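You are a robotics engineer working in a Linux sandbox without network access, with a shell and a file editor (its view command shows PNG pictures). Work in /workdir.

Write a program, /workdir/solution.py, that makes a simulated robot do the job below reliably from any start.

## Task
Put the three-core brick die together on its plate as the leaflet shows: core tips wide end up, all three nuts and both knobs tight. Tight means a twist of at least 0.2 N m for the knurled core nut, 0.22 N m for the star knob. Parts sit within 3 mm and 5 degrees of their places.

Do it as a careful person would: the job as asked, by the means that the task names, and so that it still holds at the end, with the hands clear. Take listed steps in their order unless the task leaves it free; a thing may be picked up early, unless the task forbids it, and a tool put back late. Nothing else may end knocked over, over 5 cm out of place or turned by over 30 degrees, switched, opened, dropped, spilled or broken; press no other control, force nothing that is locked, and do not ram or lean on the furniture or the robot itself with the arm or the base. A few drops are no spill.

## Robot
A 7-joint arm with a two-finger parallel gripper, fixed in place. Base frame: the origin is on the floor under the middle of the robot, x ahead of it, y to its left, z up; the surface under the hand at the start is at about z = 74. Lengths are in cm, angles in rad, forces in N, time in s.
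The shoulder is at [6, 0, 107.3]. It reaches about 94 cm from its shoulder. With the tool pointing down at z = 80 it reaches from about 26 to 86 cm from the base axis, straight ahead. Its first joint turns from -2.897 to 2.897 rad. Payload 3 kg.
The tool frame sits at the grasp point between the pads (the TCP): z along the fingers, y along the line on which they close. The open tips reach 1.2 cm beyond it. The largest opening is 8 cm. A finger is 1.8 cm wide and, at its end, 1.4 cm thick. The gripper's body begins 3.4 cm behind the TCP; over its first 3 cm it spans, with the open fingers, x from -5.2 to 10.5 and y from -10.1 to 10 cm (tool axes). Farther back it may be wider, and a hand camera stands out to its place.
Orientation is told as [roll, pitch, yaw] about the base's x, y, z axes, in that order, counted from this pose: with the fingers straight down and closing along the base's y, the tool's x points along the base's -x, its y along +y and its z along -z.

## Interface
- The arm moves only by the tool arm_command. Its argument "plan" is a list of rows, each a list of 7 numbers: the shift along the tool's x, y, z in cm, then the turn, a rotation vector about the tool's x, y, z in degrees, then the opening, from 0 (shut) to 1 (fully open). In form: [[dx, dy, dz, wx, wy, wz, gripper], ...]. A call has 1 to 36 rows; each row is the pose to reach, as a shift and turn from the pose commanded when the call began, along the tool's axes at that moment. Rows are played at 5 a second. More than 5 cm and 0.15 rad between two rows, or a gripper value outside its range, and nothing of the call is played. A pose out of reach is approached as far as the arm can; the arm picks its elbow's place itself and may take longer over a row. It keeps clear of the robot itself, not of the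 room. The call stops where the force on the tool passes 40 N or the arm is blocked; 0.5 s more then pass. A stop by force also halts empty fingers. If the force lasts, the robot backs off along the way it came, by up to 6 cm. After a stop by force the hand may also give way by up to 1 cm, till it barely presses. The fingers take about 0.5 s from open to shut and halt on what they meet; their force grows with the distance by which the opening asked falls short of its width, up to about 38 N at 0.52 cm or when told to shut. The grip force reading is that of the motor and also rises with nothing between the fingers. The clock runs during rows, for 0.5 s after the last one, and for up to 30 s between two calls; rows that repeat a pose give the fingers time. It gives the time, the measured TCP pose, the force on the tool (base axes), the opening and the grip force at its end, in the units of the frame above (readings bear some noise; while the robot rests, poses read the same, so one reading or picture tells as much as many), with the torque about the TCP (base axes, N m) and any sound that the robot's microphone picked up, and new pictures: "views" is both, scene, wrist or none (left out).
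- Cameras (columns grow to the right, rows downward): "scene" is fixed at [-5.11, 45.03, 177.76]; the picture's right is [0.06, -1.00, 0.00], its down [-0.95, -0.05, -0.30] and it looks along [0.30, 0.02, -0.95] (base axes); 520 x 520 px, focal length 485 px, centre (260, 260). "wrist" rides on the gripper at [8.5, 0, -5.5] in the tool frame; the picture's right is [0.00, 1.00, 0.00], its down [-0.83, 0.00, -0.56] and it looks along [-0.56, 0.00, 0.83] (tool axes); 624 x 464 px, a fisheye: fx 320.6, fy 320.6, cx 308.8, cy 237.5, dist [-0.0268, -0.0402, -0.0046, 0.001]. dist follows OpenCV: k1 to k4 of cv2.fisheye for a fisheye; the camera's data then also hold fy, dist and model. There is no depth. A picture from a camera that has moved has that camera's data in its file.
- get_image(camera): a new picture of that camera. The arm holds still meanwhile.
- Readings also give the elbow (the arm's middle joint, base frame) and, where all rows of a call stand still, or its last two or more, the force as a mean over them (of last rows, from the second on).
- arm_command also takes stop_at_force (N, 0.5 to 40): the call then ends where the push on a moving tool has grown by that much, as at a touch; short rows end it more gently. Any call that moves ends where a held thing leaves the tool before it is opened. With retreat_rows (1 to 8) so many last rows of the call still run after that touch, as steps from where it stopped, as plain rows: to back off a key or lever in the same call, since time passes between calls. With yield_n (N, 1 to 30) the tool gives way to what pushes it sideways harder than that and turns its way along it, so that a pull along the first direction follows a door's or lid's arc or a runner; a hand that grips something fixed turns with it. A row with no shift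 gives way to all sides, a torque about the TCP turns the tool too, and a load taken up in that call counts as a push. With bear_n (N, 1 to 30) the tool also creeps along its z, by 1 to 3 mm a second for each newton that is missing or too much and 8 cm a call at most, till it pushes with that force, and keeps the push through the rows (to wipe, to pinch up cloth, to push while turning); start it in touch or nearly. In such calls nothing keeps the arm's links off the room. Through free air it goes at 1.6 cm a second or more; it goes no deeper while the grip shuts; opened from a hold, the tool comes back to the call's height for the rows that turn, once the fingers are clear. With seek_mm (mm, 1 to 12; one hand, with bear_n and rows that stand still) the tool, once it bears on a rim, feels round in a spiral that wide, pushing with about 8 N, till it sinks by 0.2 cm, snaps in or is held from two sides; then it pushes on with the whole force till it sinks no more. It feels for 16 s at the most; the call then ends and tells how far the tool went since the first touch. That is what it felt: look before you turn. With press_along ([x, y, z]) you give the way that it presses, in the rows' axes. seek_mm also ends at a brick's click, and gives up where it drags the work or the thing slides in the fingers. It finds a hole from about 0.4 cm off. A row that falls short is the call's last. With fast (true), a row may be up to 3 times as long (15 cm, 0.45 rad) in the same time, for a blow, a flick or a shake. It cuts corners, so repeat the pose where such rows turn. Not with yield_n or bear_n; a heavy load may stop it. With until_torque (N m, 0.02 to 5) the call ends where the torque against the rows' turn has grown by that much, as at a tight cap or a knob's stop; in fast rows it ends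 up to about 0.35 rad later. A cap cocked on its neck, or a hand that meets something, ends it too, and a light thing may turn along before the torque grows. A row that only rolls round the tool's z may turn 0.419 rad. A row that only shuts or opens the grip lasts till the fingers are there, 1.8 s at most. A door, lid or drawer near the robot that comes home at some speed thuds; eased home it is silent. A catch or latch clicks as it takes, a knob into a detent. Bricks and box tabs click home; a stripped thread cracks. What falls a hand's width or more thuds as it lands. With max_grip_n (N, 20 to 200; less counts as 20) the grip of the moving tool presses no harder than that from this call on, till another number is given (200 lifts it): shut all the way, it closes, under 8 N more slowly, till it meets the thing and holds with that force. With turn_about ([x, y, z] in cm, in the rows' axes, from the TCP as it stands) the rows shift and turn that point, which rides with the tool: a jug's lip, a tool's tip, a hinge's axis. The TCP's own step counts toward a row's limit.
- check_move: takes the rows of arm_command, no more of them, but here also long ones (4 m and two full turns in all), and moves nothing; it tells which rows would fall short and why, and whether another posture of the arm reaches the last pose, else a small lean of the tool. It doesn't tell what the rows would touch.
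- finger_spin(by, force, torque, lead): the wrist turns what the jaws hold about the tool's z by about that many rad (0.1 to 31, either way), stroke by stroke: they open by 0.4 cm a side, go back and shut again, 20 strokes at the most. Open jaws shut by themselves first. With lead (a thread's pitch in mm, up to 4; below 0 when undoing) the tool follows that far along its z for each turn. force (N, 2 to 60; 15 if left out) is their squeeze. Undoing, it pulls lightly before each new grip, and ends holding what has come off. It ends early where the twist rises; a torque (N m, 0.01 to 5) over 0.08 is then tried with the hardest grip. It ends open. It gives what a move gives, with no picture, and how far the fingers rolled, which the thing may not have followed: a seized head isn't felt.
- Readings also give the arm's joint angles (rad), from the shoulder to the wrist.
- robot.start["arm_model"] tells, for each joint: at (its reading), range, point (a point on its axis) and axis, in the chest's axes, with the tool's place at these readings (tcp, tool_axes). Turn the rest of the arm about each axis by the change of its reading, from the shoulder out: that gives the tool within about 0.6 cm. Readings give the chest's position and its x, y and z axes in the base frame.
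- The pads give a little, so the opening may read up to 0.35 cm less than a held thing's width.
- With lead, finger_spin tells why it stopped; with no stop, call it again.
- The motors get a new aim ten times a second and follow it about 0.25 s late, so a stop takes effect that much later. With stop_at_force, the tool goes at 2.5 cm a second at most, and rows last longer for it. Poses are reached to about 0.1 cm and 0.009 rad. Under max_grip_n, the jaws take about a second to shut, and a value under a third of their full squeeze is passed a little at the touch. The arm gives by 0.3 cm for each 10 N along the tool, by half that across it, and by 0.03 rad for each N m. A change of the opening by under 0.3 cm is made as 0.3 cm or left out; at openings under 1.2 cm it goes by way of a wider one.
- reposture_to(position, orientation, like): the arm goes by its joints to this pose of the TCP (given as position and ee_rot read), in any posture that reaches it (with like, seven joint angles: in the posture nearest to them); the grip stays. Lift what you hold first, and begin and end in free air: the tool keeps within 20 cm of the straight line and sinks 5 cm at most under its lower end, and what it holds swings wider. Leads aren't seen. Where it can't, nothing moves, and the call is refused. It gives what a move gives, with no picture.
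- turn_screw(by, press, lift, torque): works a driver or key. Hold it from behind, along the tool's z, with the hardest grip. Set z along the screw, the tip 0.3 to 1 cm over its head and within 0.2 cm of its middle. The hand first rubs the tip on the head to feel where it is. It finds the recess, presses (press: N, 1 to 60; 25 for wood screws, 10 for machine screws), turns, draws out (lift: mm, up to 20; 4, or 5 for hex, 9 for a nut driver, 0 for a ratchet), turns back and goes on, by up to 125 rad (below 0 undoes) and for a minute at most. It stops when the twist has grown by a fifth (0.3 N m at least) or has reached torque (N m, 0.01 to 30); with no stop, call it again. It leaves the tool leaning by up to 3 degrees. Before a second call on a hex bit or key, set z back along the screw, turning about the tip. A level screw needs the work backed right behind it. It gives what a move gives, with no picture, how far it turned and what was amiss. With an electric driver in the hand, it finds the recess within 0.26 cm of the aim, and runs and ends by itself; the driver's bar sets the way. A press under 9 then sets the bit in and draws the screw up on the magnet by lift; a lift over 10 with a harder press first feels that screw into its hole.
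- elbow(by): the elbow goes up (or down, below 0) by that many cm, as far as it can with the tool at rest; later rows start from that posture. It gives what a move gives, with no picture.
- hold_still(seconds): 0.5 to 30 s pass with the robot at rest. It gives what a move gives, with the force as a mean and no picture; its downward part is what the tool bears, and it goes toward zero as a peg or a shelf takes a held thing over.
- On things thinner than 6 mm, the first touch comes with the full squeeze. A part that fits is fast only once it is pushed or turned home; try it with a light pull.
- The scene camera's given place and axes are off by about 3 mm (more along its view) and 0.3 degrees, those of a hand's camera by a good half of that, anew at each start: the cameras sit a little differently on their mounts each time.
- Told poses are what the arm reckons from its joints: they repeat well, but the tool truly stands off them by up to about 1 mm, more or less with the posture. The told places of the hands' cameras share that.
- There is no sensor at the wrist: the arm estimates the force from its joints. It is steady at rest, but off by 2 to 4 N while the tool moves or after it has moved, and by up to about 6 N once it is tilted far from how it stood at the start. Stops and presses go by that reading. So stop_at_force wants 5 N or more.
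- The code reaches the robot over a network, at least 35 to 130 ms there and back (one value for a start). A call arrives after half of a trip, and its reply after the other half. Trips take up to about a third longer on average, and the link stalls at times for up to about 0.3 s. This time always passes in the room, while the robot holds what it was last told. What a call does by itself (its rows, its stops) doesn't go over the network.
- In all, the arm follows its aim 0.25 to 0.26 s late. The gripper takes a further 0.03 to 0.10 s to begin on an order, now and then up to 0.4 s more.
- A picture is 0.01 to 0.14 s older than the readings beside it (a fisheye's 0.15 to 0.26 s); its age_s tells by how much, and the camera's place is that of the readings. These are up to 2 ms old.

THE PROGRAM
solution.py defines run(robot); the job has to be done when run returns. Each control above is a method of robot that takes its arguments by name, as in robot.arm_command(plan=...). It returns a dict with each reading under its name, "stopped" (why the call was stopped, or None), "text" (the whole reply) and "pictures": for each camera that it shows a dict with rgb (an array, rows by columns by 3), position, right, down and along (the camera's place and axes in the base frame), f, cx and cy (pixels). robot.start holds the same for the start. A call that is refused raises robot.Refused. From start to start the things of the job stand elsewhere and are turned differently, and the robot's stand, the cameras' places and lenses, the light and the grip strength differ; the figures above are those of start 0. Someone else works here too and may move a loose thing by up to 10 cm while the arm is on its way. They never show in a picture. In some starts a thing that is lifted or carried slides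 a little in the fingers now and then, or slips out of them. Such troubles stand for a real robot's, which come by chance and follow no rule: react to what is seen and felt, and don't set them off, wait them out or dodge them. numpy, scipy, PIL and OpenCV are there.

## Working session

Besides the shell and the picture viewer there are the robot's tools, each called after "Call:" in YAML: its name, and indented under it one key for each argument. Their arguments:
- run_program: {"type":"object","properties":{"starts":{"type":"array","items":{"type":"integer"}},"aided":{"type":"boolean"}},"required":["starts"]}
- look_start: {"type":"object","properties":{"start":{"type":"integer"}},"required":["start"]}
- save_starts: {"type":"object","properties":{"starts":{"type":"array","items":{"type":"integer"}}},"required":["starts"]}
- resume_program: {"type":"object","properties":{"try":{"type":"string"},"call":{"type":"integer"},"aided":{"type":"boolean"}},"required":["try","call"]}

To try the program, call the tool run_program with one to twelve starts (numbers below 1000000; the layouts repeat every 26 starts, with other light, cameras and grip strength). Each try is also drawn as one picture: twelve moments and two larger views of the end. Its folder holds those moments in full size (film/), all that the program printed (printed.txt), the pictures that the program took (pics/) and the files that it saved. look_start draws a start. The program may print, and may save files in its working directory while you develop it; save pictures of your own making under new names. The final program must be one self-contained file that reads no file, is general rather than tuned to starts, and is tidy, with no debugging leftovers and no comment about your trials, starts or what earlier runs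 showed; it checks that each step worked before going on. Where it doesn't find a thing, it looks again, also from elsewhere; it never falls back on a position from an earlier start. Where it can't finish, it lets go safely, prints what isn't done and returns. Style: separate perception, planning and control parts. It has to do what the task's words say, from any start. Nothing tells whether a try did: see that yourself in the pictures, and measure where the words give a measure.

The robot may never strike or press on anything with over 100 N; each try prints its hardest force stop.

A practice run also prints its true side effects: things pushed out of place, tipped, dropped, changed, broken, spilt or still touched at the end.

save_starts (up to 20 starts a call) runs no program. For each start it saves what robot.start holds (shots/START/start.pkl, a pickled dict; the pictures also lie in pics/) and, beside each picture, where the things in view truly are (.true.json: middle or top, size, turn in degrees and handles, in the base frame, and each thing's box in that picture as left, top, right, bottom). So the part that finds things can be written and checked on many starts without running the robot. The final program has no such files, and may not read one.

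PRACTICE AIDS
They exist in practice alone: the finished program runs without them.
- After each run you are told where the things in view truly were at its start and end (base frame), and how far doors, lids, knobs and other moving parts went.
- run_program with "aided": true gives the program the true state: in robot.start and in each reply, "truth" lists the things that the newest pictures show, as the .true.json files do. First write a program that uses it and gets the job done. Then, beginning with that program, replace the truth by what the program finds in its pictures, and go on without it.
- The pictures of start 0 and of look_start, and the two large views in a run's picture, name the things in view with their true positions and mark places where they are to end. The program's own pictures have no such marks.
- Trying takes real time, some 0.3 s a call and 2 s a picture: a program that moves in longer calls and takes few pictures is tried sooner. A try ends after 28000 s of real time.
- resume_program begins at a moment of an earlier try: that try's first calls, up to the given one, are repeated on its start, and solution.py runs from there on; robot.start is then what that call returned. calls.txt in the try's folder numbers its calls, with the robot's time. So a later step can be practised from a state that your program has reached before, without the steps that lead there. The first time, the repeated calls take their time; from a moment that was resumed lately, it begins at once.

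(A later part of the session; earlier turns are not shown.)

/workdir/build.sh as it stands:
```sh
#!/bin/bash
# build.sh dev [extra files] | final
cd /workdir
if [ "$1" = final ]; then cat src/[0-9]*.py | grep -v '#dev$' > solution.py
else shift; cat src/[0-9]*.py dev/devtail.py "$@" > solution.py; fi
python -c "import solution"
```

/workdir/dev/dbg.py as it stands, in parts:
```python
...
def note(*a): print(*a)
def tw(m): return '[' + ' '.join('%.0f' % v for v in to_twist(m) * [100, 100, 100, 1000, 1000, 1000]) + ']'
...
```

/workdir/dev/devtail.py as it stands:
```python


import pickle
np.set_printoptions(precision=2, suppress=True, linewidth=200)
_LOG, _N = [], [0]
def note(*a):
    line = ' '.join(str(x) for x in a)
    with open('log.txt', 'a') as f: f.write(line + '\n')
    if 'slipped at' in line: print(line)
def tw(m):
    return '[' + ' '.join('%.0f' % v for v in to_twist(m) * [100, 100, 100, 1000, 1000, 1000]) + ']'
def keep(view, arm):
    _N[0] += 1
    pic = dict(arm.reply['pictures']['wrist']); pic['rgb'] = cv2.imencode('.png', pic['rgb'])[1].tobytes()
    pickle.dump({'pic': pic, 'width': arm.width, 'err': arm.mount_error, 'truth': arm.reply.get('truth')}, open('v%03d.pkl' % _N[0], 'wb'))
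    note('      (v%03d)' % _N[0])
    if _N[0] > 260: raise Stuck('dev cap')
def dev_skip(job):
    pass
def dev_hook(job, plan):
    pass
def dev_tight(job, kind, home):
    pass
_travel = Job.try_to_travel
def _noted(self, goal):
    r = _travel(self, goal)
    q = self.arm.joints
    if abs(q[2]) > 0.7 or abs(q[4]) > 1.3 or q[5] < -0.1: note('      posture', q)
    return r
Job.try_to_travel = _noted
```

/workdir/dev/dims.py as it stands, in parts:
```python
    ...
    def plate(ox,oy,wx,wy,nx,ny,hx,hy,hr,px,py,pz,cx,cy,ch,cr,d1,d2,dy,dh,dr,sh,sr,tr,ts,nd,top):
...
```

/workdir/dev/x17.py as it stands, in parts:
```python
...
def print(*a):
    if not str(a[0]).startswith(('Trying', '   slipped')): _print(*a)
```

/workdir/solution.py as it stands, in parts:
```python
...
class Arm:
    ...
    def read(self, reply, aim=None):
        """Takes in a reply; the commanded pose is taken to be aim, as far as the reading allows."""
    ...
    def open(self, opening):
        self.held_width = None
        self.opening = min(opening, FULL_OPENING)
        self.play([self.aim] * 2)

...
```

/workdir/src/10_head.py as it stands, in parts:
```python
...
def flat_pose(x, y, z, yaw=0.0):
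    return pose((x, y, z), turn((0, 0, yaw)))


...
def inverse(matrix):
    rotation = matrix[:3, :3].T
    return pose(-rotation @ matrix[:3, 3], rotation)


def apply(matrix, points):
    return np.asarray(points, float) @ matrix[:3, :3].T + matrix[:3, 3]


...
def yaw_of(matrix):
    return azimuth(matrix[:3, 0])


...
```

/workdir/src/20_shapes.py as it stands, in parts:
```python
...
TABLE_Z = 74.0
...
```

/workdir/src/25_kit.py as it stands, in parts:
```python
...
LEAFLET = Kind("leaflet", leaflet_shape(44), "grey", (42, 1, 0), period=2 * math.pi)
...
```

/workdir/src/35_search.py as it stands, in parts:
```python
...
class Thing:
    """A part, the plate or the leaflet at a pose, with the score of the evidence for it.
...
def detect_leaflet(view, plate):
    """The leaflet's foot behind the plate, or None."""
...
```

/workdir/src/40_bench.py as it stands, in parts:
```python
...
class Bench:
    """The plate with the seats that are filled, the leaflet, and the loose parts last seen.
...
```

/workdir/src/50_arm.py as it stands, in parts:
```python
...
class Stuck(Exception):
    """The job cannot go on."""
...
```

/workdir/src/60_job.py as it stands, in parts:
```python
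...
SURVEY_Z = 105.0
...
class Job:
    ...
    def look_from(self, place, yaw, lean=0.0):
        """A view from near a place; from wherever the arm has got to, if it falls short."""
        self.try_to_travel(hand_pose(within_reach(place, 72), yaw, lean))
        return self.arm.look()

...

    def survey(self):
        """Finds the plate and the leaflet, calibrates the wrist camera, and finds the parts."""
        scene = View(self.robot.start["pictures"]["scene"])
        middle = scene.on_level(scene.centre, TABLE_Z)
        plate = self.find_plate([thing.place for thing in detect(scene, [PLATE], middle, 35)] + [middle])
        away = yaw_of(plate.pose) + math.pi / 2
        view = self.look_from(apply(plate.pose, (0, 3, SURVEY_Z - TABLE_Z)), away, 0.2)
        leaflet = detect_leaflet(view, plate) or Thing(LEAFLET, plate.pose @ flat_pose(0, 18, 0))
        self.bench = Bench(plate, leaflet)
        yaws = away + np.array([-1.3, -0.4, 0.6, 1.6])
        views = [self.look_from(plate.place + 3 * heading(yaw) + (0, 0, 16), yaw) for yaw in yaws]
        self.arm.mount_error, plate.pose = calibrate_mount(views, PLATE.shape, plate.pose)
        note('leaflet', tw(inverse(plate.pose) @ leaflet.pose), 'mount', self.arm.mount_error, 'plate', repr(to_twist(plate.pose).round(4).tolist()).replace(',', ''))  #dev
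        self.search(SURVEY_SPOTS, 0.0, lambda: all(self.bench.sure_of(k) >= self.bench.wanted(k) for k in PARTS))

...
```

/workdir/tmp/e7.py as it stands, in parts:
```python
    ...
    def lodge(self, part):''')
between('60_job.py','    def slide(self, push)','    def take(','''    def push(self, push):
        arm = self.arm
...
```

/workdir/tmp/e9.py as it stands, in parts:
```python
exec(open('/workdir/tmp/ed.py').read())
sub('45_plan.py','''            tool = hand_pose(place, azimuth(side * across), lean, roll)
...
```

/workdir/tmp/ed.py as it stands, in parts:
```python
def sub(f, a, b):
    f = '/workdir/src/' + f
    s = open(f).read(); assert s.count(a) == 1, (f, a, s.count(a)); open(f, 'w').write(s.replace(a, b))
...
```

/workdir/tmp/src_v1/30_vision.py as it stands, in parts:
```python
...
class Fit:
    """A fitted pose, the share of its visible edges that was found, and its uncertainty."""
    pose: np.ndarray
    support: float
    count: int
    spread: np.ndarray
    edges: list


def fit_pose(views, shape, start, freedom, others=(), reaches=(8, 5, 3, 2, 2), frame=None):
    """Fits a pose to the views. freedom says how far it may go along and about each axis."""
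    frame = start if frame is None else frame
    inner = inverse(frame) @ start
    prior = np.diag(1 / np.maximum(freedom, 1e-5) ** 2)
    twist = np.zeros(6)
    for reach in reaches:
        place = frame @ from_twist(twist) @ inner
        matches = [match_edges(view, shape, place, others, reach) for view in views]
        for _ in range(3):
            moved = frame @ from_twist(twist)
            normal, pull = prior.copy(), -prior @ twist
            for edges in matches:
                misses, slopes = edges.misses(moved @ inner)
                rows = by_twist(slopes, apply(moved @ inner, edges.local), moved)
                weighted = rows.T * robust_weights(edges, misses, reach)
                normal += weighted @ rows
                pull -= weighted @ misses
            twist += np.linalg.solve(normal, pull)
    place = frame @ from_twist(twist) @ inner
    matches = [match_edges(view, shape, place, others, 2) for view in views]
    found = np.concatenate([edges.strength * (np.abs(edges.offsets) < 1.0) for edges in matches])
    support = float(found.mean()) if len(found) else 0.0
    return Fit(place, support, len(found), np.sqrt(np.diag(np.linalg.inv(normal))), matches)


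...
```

```bash
cd /workdir && ./build.sh final && wc -l solution.py && grep -n "note(\|keep(\|dev_\|#dev\|tw(" solution.py; (python -m pyflakes solution.py 2>&1 || true); awk 'length>120{print FILENAME": "FNR": "length}' solution.py; python - <<'P'
import ast,re
src=open('/workdir/solution.py').read()
t=ast.parse(src)
names=set()
for n in ast.walk(t):
    if isinstance(n,(ast.FunctionDef,ast.ClassDef)): names.add(n.name)
for n in t.body:
    if isinstance(n,ast.Assign):
        for x in ast.walk(n.targets[0]):
            if isinstance(x,ast.Name): names.add(x.id)
    if isinstance(n,(ast.Import,ast.ImportFrom)):
        for a in n.names: names.add(a.asname or a.name)
for n in sorted(names):
    c=len(re.findall(r'\b'+re.escape(n)+r'\b',src))
    if c<2: print('unused',n)
# attributes set but never read
sets={};reads=set()
for n in ast.walk(t):
    if isinstance(n,ast.Attribute):
        if isinstance(n.ctx,ast.Store): sets[n.attr]=n.lineno
        else: reads.add(n.attr)
print([a for a in sets if a not in reads])
for c in ast.walk(t):
    if isinstance(c,ast.ClassDef):
        for f in c.body:
            if isinstance(f,ast.AnnAssign) and f.target.id not in reads: print('field',c.name,f.target.id)
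for f in ast.walk(t):
    if isinstance(f,ast.FunctionDef):
        st={x.id for x in ast.walk(f) if isinstance(x,ast.Name) and isinstance(x.ctx,ast.Store)}|{a.arg for a in f.args.args}
        ld={x.id for x in ast.walk(f) if isinstance(x,ast.Name) and isinstance(x.ctx,ast.Load)}
        u=st-ld-{'_','self'}
        if u: print(f.name,u)
P
grep -n "#" solution.py | grep -v "# ====" 
```

```text
2035 solution.py
python3.13: No module named pyflakes
unused __post_init__
unused run
[]
field Fit spread
18:# Poses
102:# The kit: each part has its origin in the middle of its underside, x along it
406:# Perception: pictures and edge fitting
620:# Perception: finding things
954:# Planning: the leaflet's steps and what stands on the bench
1088:# Planning: reach, clearance, grips and routes
1496:# Control: the arm
1645:# Control: the job
1665:    # Getting about and looking round
1755:    # Taking a part and putting it down
1875:    # Mounting
```

```bash
cd /workdir && grep -h "^leaflet" runs/0*/log.txt | awk '{print $2,$3,$4,$7}' | sort | uniq -c | sort -k3 -n | awk '{printf "%s | ", $0} END{print ""}' | tr -s ' ' | cut -c1-6000; grep -n "spread" -r src dev/devtail.py; cat dev/devtail.py; cat tmp/ed.py
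```

```text
 1 [278 1695 2 -12] | 1 [223 1742 2 -33] | 1 [17 1756 2 27] | 1 [17 1757 2 27] | 1 [-54 1781 1 -20] | 2 [-26 1787 0 -20] | 1 [-108 1799 -0 -19] | 1 [-1129 1821 1 -77] | 1 [-1140 1824 1 -75] | 1 [23 1836 -0 -53] | 1 [23 1837 -0 -53] | 1 [23 1837 0 -53] | 1 [98 1838 -0 -33] | 1 [118 1839 1 -58] | 1 [95 1848 1 -38] | 1 [6 1852 0 -59] | 1 [-1081 1865 0 -57] | 2 [138 1880 1 -63] | 1 [137 1881 1 -63] | 1 [148 1885 -0 5] | 1 [223 1891 1 28] | 1 [225 1891 1 28] | 1 [138 1892 0 5] | 1 [223 1892 1 28] | 1 [-535 1898 1 13] | 1 [-550 1903 1 10] | 1 [117 1905 -0 2] | 1 [-539 1911 2 13] | 1 [134 1918 0 -61] | 1 [-548 1919 0 12] | 1 [-549 1919 0 12] | 1 [207 1920 1 29] | 1 [711 1921 5 111] | 1 [733 1943 1 113] | 1 [-424 1948 2 9] | 1 [-278 1964 2 59] | 1 [-278 1968 2 59] | 1 [-277 1969 2 59] | 1 [-262 1972 1 59] | 1 [475 1972 1 -77] | 1 [485 1973 -0 -76] | 1 [-453 1978 0 15] | 1 [-561 1978 -1 -37] | 1 [535 1993 0 -58] | 1 [493 2005 1 -57] | 1 [-336 2007 0 34] | 1 [664 2009 1 -51] | 1 [130 2011 2 67] | 1 [154 2017 2 69] | 1 [666 2019 1 -52] | 1 [689 2039 2 -45] | 1 [379 2046 1 55] | 1 [501 2052 0 -34] | 1 [586 2052 0 -11] | 1 [501 2053 0 -34] | 1 [-199 2056 1 -61] | 1 [626 2061 2 140] | 1 [480 2063 0 -35] | 1 [565 2063 -0 -12] | 1 [-226 2064 0 -60] | 1 [371 2064 3 58] | 1 [480 2064 -0 -35] | 1 [627 2064 0 142] | 1 [639 2064 2 142] | 1 [-214 2067 0 -58] | 1 [-213 2068 0 -57] | 1 [637 2068 1 142] | 1 [639 2068 1 142] | 1 [552 2075 1 -17] | 1 [602 2075 -0 -76] | 1 [482 2076 0 -34] | 1 [67 2081 2 42] | 1 [-872 2082 1 -104] | 1 [329 2082 -1 55] | 1 [331 2083 -1 55] | 1 [587 2086 2 122] | 1 [-804 2089 -1 -58] | 1 [-804 2090 -1 -58] | 1 [-867 2093 2 -100] | 1 [183 2093 0 -34] | 1 [154 2111 0 64] | 1 [-390 2112 3 -8] | 1 [153 2112 0 64] | 1 [154 2112 0 64] | 1 [32 2112 0 41] | 1 [92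 2112 0 41] | 2 [34 2112 0 41] | 1 [-391 2113 3 -8] | 1 [151 2113 0 64] | 1 [-903 2129 1 -58] | 1 [-881 2132 0 -56] | 1 [-388 2138 3 11] | 1 [147 2150 3 -56] | 1 [-880 2159 2 -55] | 1 [162 2178 -1 -55] | 1 [164 2179 -1 -55] | 1 [-403 2180 1 13] | 1 [-415 2214 2 13] | 1 [-636 2219 2 -9] | 1 [1085 2227 1 56] | 1 [697 2227 1 14] | 1 [-621 2236 0 -11] | 1 [456 2236 -0 60] | 1 [485 2241 1 58] | 1 [-709 2244 0 -35] | 
src/30_vision.py:160:    spread: np.ndarray
src/45_plan.py:192:        spread = (corners - thing.place) @ along
src/45_plan.py:193:        middle = thing.place + along * (spread.min() + spread.max()) / 2 + (0, 0, 0.2 * (not thing.rest.lying))
src/45_plan.py:197:            yield tool, np.ptp(spread), 3 * abs(lean) + 8 * abs(roll) + 4 * abs(aside) + 4 * rise, False


import pickle
np.set_printoptions(precision=2, suppress=True, linewidth=200)
_LOG, _N = [], [0]
def note(*a):
    line = ' '.join(str(x) for x in a)
    with open('log.txt', 'a') as f: f.write(line + '\n')
    if 'slipped at' in line: print(line)
def tw(m):
    return '[' + ' '.join('%.0f' % v for v in to_twist(m) * [100, 100, 100, 1000, 1000, 1000]) + ']'
def keep(view, arm):
    _N[0] += 1
    pic = dict(arm.reply['pictures']['wrist']); pic['rgb'] = cv2.imencode('.png', pic['rgb'])[1].tobytes()
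    pickle.dump({'pic': pic, 'width': arm.width, 'err': arm.mount_error, 'truth': arm.reply.get('truth')}, open('v%03d.pkl' % _N[0], 'wb'))
    note('      (v%03d)' % _N[0])
    if _N[0] > 260: raise Stuck('dev cap')
def dev_skip(job):
    pass
def dev_hook(job, plan):
    pass
def dev_tight(job, kind, home):
    pass
_travel = Job.try_to_travel
def _noted(self, goal):
    r = _travel(self, goal)
    q = self.arm.joints
    if abs(q[2]) > 0.7 or abs(q[4]) > 1.3 or q[5] < -0.1: note('      posture', q)
    return r
Job.try_to_travel = _noted
def sub(f, a, b):
    f = '/workdir/src/' + f
    s = open(f).read(); assert s.count(a) == 1, (f, a, s.count(a)); open(f, 'w').write(s.replace(a, b))
def between(f, a, b, new):
    f = '/workdir/src/' + f
    s = open(f).read(); assert s.count(a) == 1, (a, s.count(a)); i = s.index(a); j = s.index(b, i + 1) if b else len(s)
    open(f, 'w').write(s[:i] + new + s[j:])
```

View /workdir/runs/035_start107/film.png

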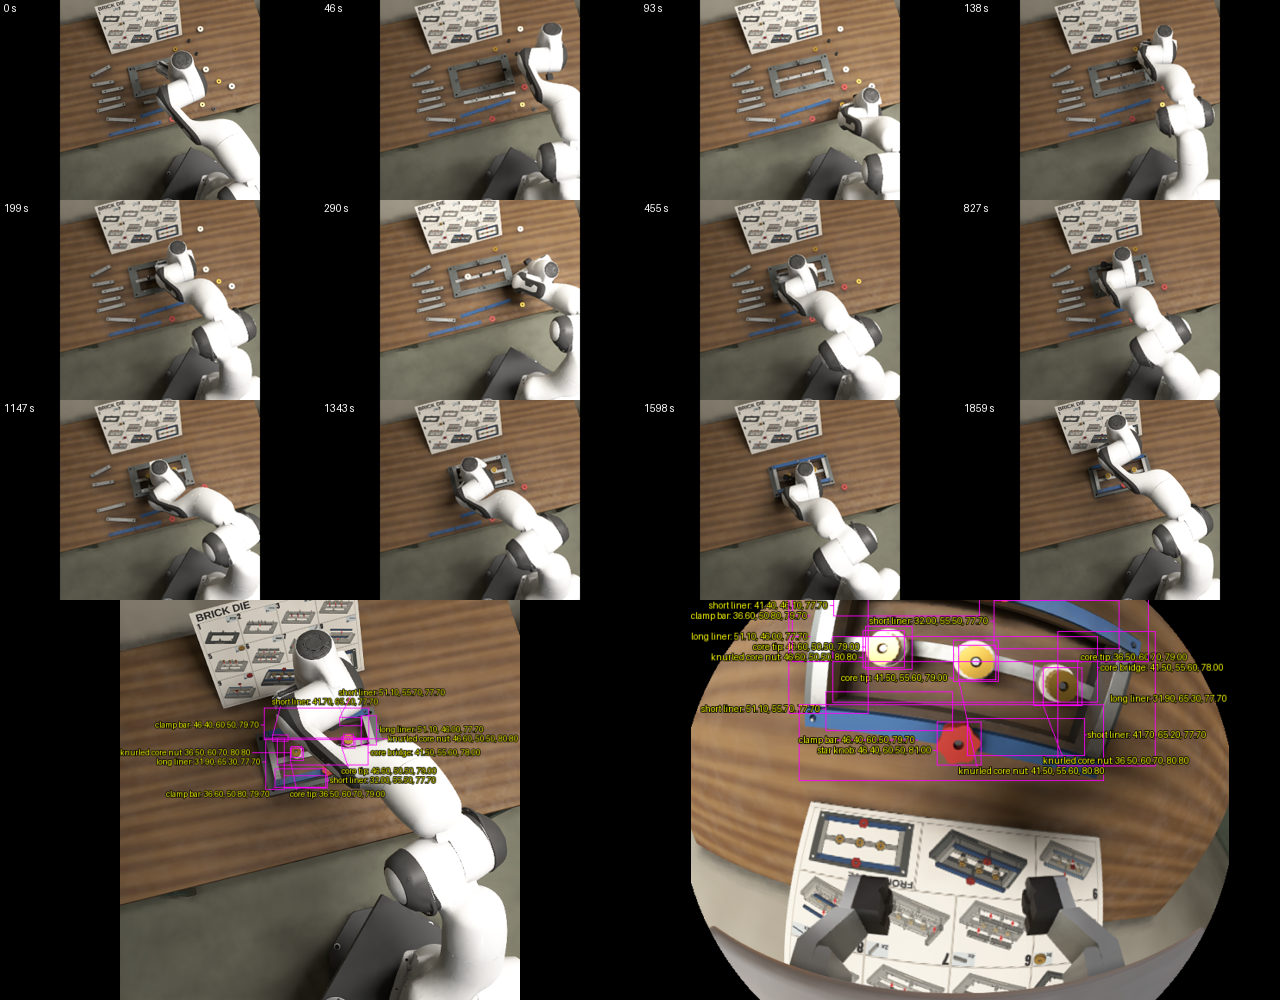

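```bash
cd /workdir && python - <<'P'
exec(open('/workdir/tmp/ed.py').read())
sub('30_vision.py','''    """A fitted pose, the share of its visible edges that was found, and its uncertainty."""''','''    """A fitted pose, with the share of its count visible edge points that was found."""''')
sub('30_vision.py','''    spread: np.ndarray
''','')
sub('30_vision.py','''len(found), np.sqrt(np.diag(np.linalg.inv(normal))), matches)''','''len(found), matches)''')
sub('60_job.py','''    def survey(self):
''','''    def find_leaflet(self, plate):
        """Looks for the leaflet, which the hand has to keep clear of, from over the plate and beside it."""
        away = yaw_of(plate.pose) + math.pi / 2
        for x, y, swing in ((0, 3, 0), (-12, 0, -0.4), (12, 0, 0.4), (0, -6, 0)):
            view = self.look_from(apply(plate.pose, (x, y, SURVEY_Z - TABLE_Z)), away + swing, 0.2)
            leaflet = detect_leaflet(view, plate)
            if leaflet:
                return leaflet
        raise Stuck("the leaflet was not found")

    def survey(self):
''')
sub('60_job.py','''        away = yaw_of(plate.pose) + math.pi / 2
        view = self.look_from(apply(plate.pose, (0, 3, SURVEY_Z - TABLE_Z)), away, 0.2)
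        leaflet = detect_leaflet(view, plate) or Thing(LEAFLET, plate.pose @ flat_pose(0, 18, 0))
        self.bench = Bench(plate, leaflet)
        yaws = away + np.array([-1.3, -0.4, 0.6, 1.6])
''','''        self.bench = Bench(plate, self.find_leaflet(plate))
        yaws = yaw_of(plate.pose) + math.pi / 2 + np.array([-1.3, -0.4, 0.6, 1.6])
''')
sub('60_job.py','''note('leaflet', tw(inverse(plate.pose) @ leaflet.pose)''','''note('leaflet', tw(inverse(plate.pose) @ self.bench.leaflet.pose)''')
P
./build.sh final; ls shots | head -50 | tr '\n' ' '; cat dev/dbg.py | head -60; ls runs | wc -l; ls runs/*/v002.pkl | wc -l
```

```text
0 1 10 11 12 13 14 15 16 17 18 19 2 20 21 22 23 24 25 3 4 5 6 7 8 9 import sys,glob,pickle,json,os
sys.path.insert(0,'/workdir/dev')
from sheet import sheet, br
_src=''.join(open(f).read() for f in sorted(glob.glob('/workdir/src/[0-9]*.py')))
exec(compile(_src,'sol','exec'),globals())
np.set_printoptions(precision=3,suppress=True,linewidth=170)
def ld(f,err=None):
    z=pickle.load(open(f,'rb')); return View(z['reply']['pictures']['wrist'],z['last']['gripper_width'],err)
def overlay(view,matches,s=2,box=None,g=0.7):
    im=cv2.resize(br(view.rgb,g),None,fx=s,fy=s,interpolation=cv2.INTER_CUBIC)
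    for e in matches:
        if e.view is not view: continue
        for k,p in enumerate(e.pixels):
            ok=e.offsets is None or (abs(e.offsets[k])<1 and e.strength[k]>0.5)
            q=np.round(((p+.5)*s-.5)*16).astype(int)
            cv2.circle(im,tuple(int(v) for v in q),16,(0,255,0) if ok else (255,0,255),-1,cv2.LINE_AA,4)
    if box is not None:
        x0,y0,x1,y1=[int(max(0,v)*s) for v in box]; im=im[y0:y1,x0:x1]
    return im
def crop(view,matches,P,half=60,s=3,g=0.7):
    u,v=view.project(np.array(P,float)); u=min(max(u,half),view.rgb.shape[1]-half); v=min(max(v,half),view.rgb.shape[0]-half)
    return overlay(view,matches,s,(int(u)-half,int(v)-half,int(u)+half,int(v)+half),g)
def note(*a): print(*a)
def tw(m): return '[' + ' '.join('%.0f' % v for v in to_twist(m) * [100, 100, 100, 1000, 1000, 1000]) + ']'
def lv(d,n):
    z=pickle.load(open(f'/workdir/runs/{d}/v{n:03d}.pkl','rb')); p=z['pic']; p['rgb']=cv2.imdecode(np.frombuffer(p['rgb'],np.uint8),1)
    v=View(p,z['width'],z['err']); v.truth=z['truth']; return v
NM={'knurled core nut':'core nut'}
def plate_of(d):
    for l in open(f'/workdir/runs/{d}/log.txt'):
        if l.startswith('leaflet'):
            lf=np.array(l.split('[')[1].split(']')[0].split(),float)/[100,100,100,1000,1000,1000]
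            P=from_twist(np.array(l.split('plate [')[1].split(']')[0].split(),float)); return P,P@from_twist(lf)
def show(v,th,fx=(),g=0.7):
    im=br(v.rgb,g).copy()
    for x in th:
        for p in visible_edges(v,*x.model,fx).pixels: im[int(round(p[1])),int(round(p[0]))]=(255,0,255)
        u=v.project(x.place).astype(int); cv2.putText(im,x.kind.name.replace('core ','')[:3]+'%.0f'%(100*x.score)+'*'*x.kind.rests.index(x.rest),(int(u[0])+8,int(u[1])),0,0.45,(0,255,0),1)
    return im
def vs_truth(v,x):
    c=[(np.linalg.norm(x.place[:2]-t['centre'][:2]),t) for t in v.truth or [] if NM.get(t['name'],t['name'])==x.kind.name]
    return min(c,key=lambda a:a[0])[0] if c else -1
import re,time
def after(d,text,k=0,nth=0):
    L=open(f'/workdir/runs/{d}/log.txt').read(); i=-1
    for _ in range(nth+1): i=L.index(text,i+1)
    return int(re.findall(r'\(v(\d+)\)',L[i:])[k]) if k>=0 else int(re.findall(r'\(v(\d+)\)',L[:i])[k])
def look(cases,R0=16,cols=3):
    ims=[]
    for d,n,kinds in cases:
        v=lv(d,n); P,L=plate_of(d); fx=[(PLATE.shape,P),(LEAFLET.shape,L)]
        c=v.on_level(v.centre,TABLE_Z); R=27 if v.eye[2]>100 else R0
        t0=time.time(); th=detect(v,PARTS,c,R,fx,(),kinds)
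        print(d,n,'%.0fs'%(time.time()-t0),[(x.kind.name[-6:],x.kind.rests.index(x.rest),round(float(x.score),2),round(float(x.place[2]),1),round(float(vs_truth(v,x)),2)) for x in th if x.kind in kinds])
        ims.append(show(v,th,fx))
    sheet(ims,cols)
def bench_of(d,upto,fallen=()):
    P,L=plate_of(d); b=Bench(Thing(PLATE,P),Thing(LEAFLET,L)); b.fallen=set(fallen)
    for n in upto:
        v=lv(d,n); b.update(v,v.on_level(v.centre,TABLE_Z),27 if v.eye[2]>100 else 16)
132
109
```

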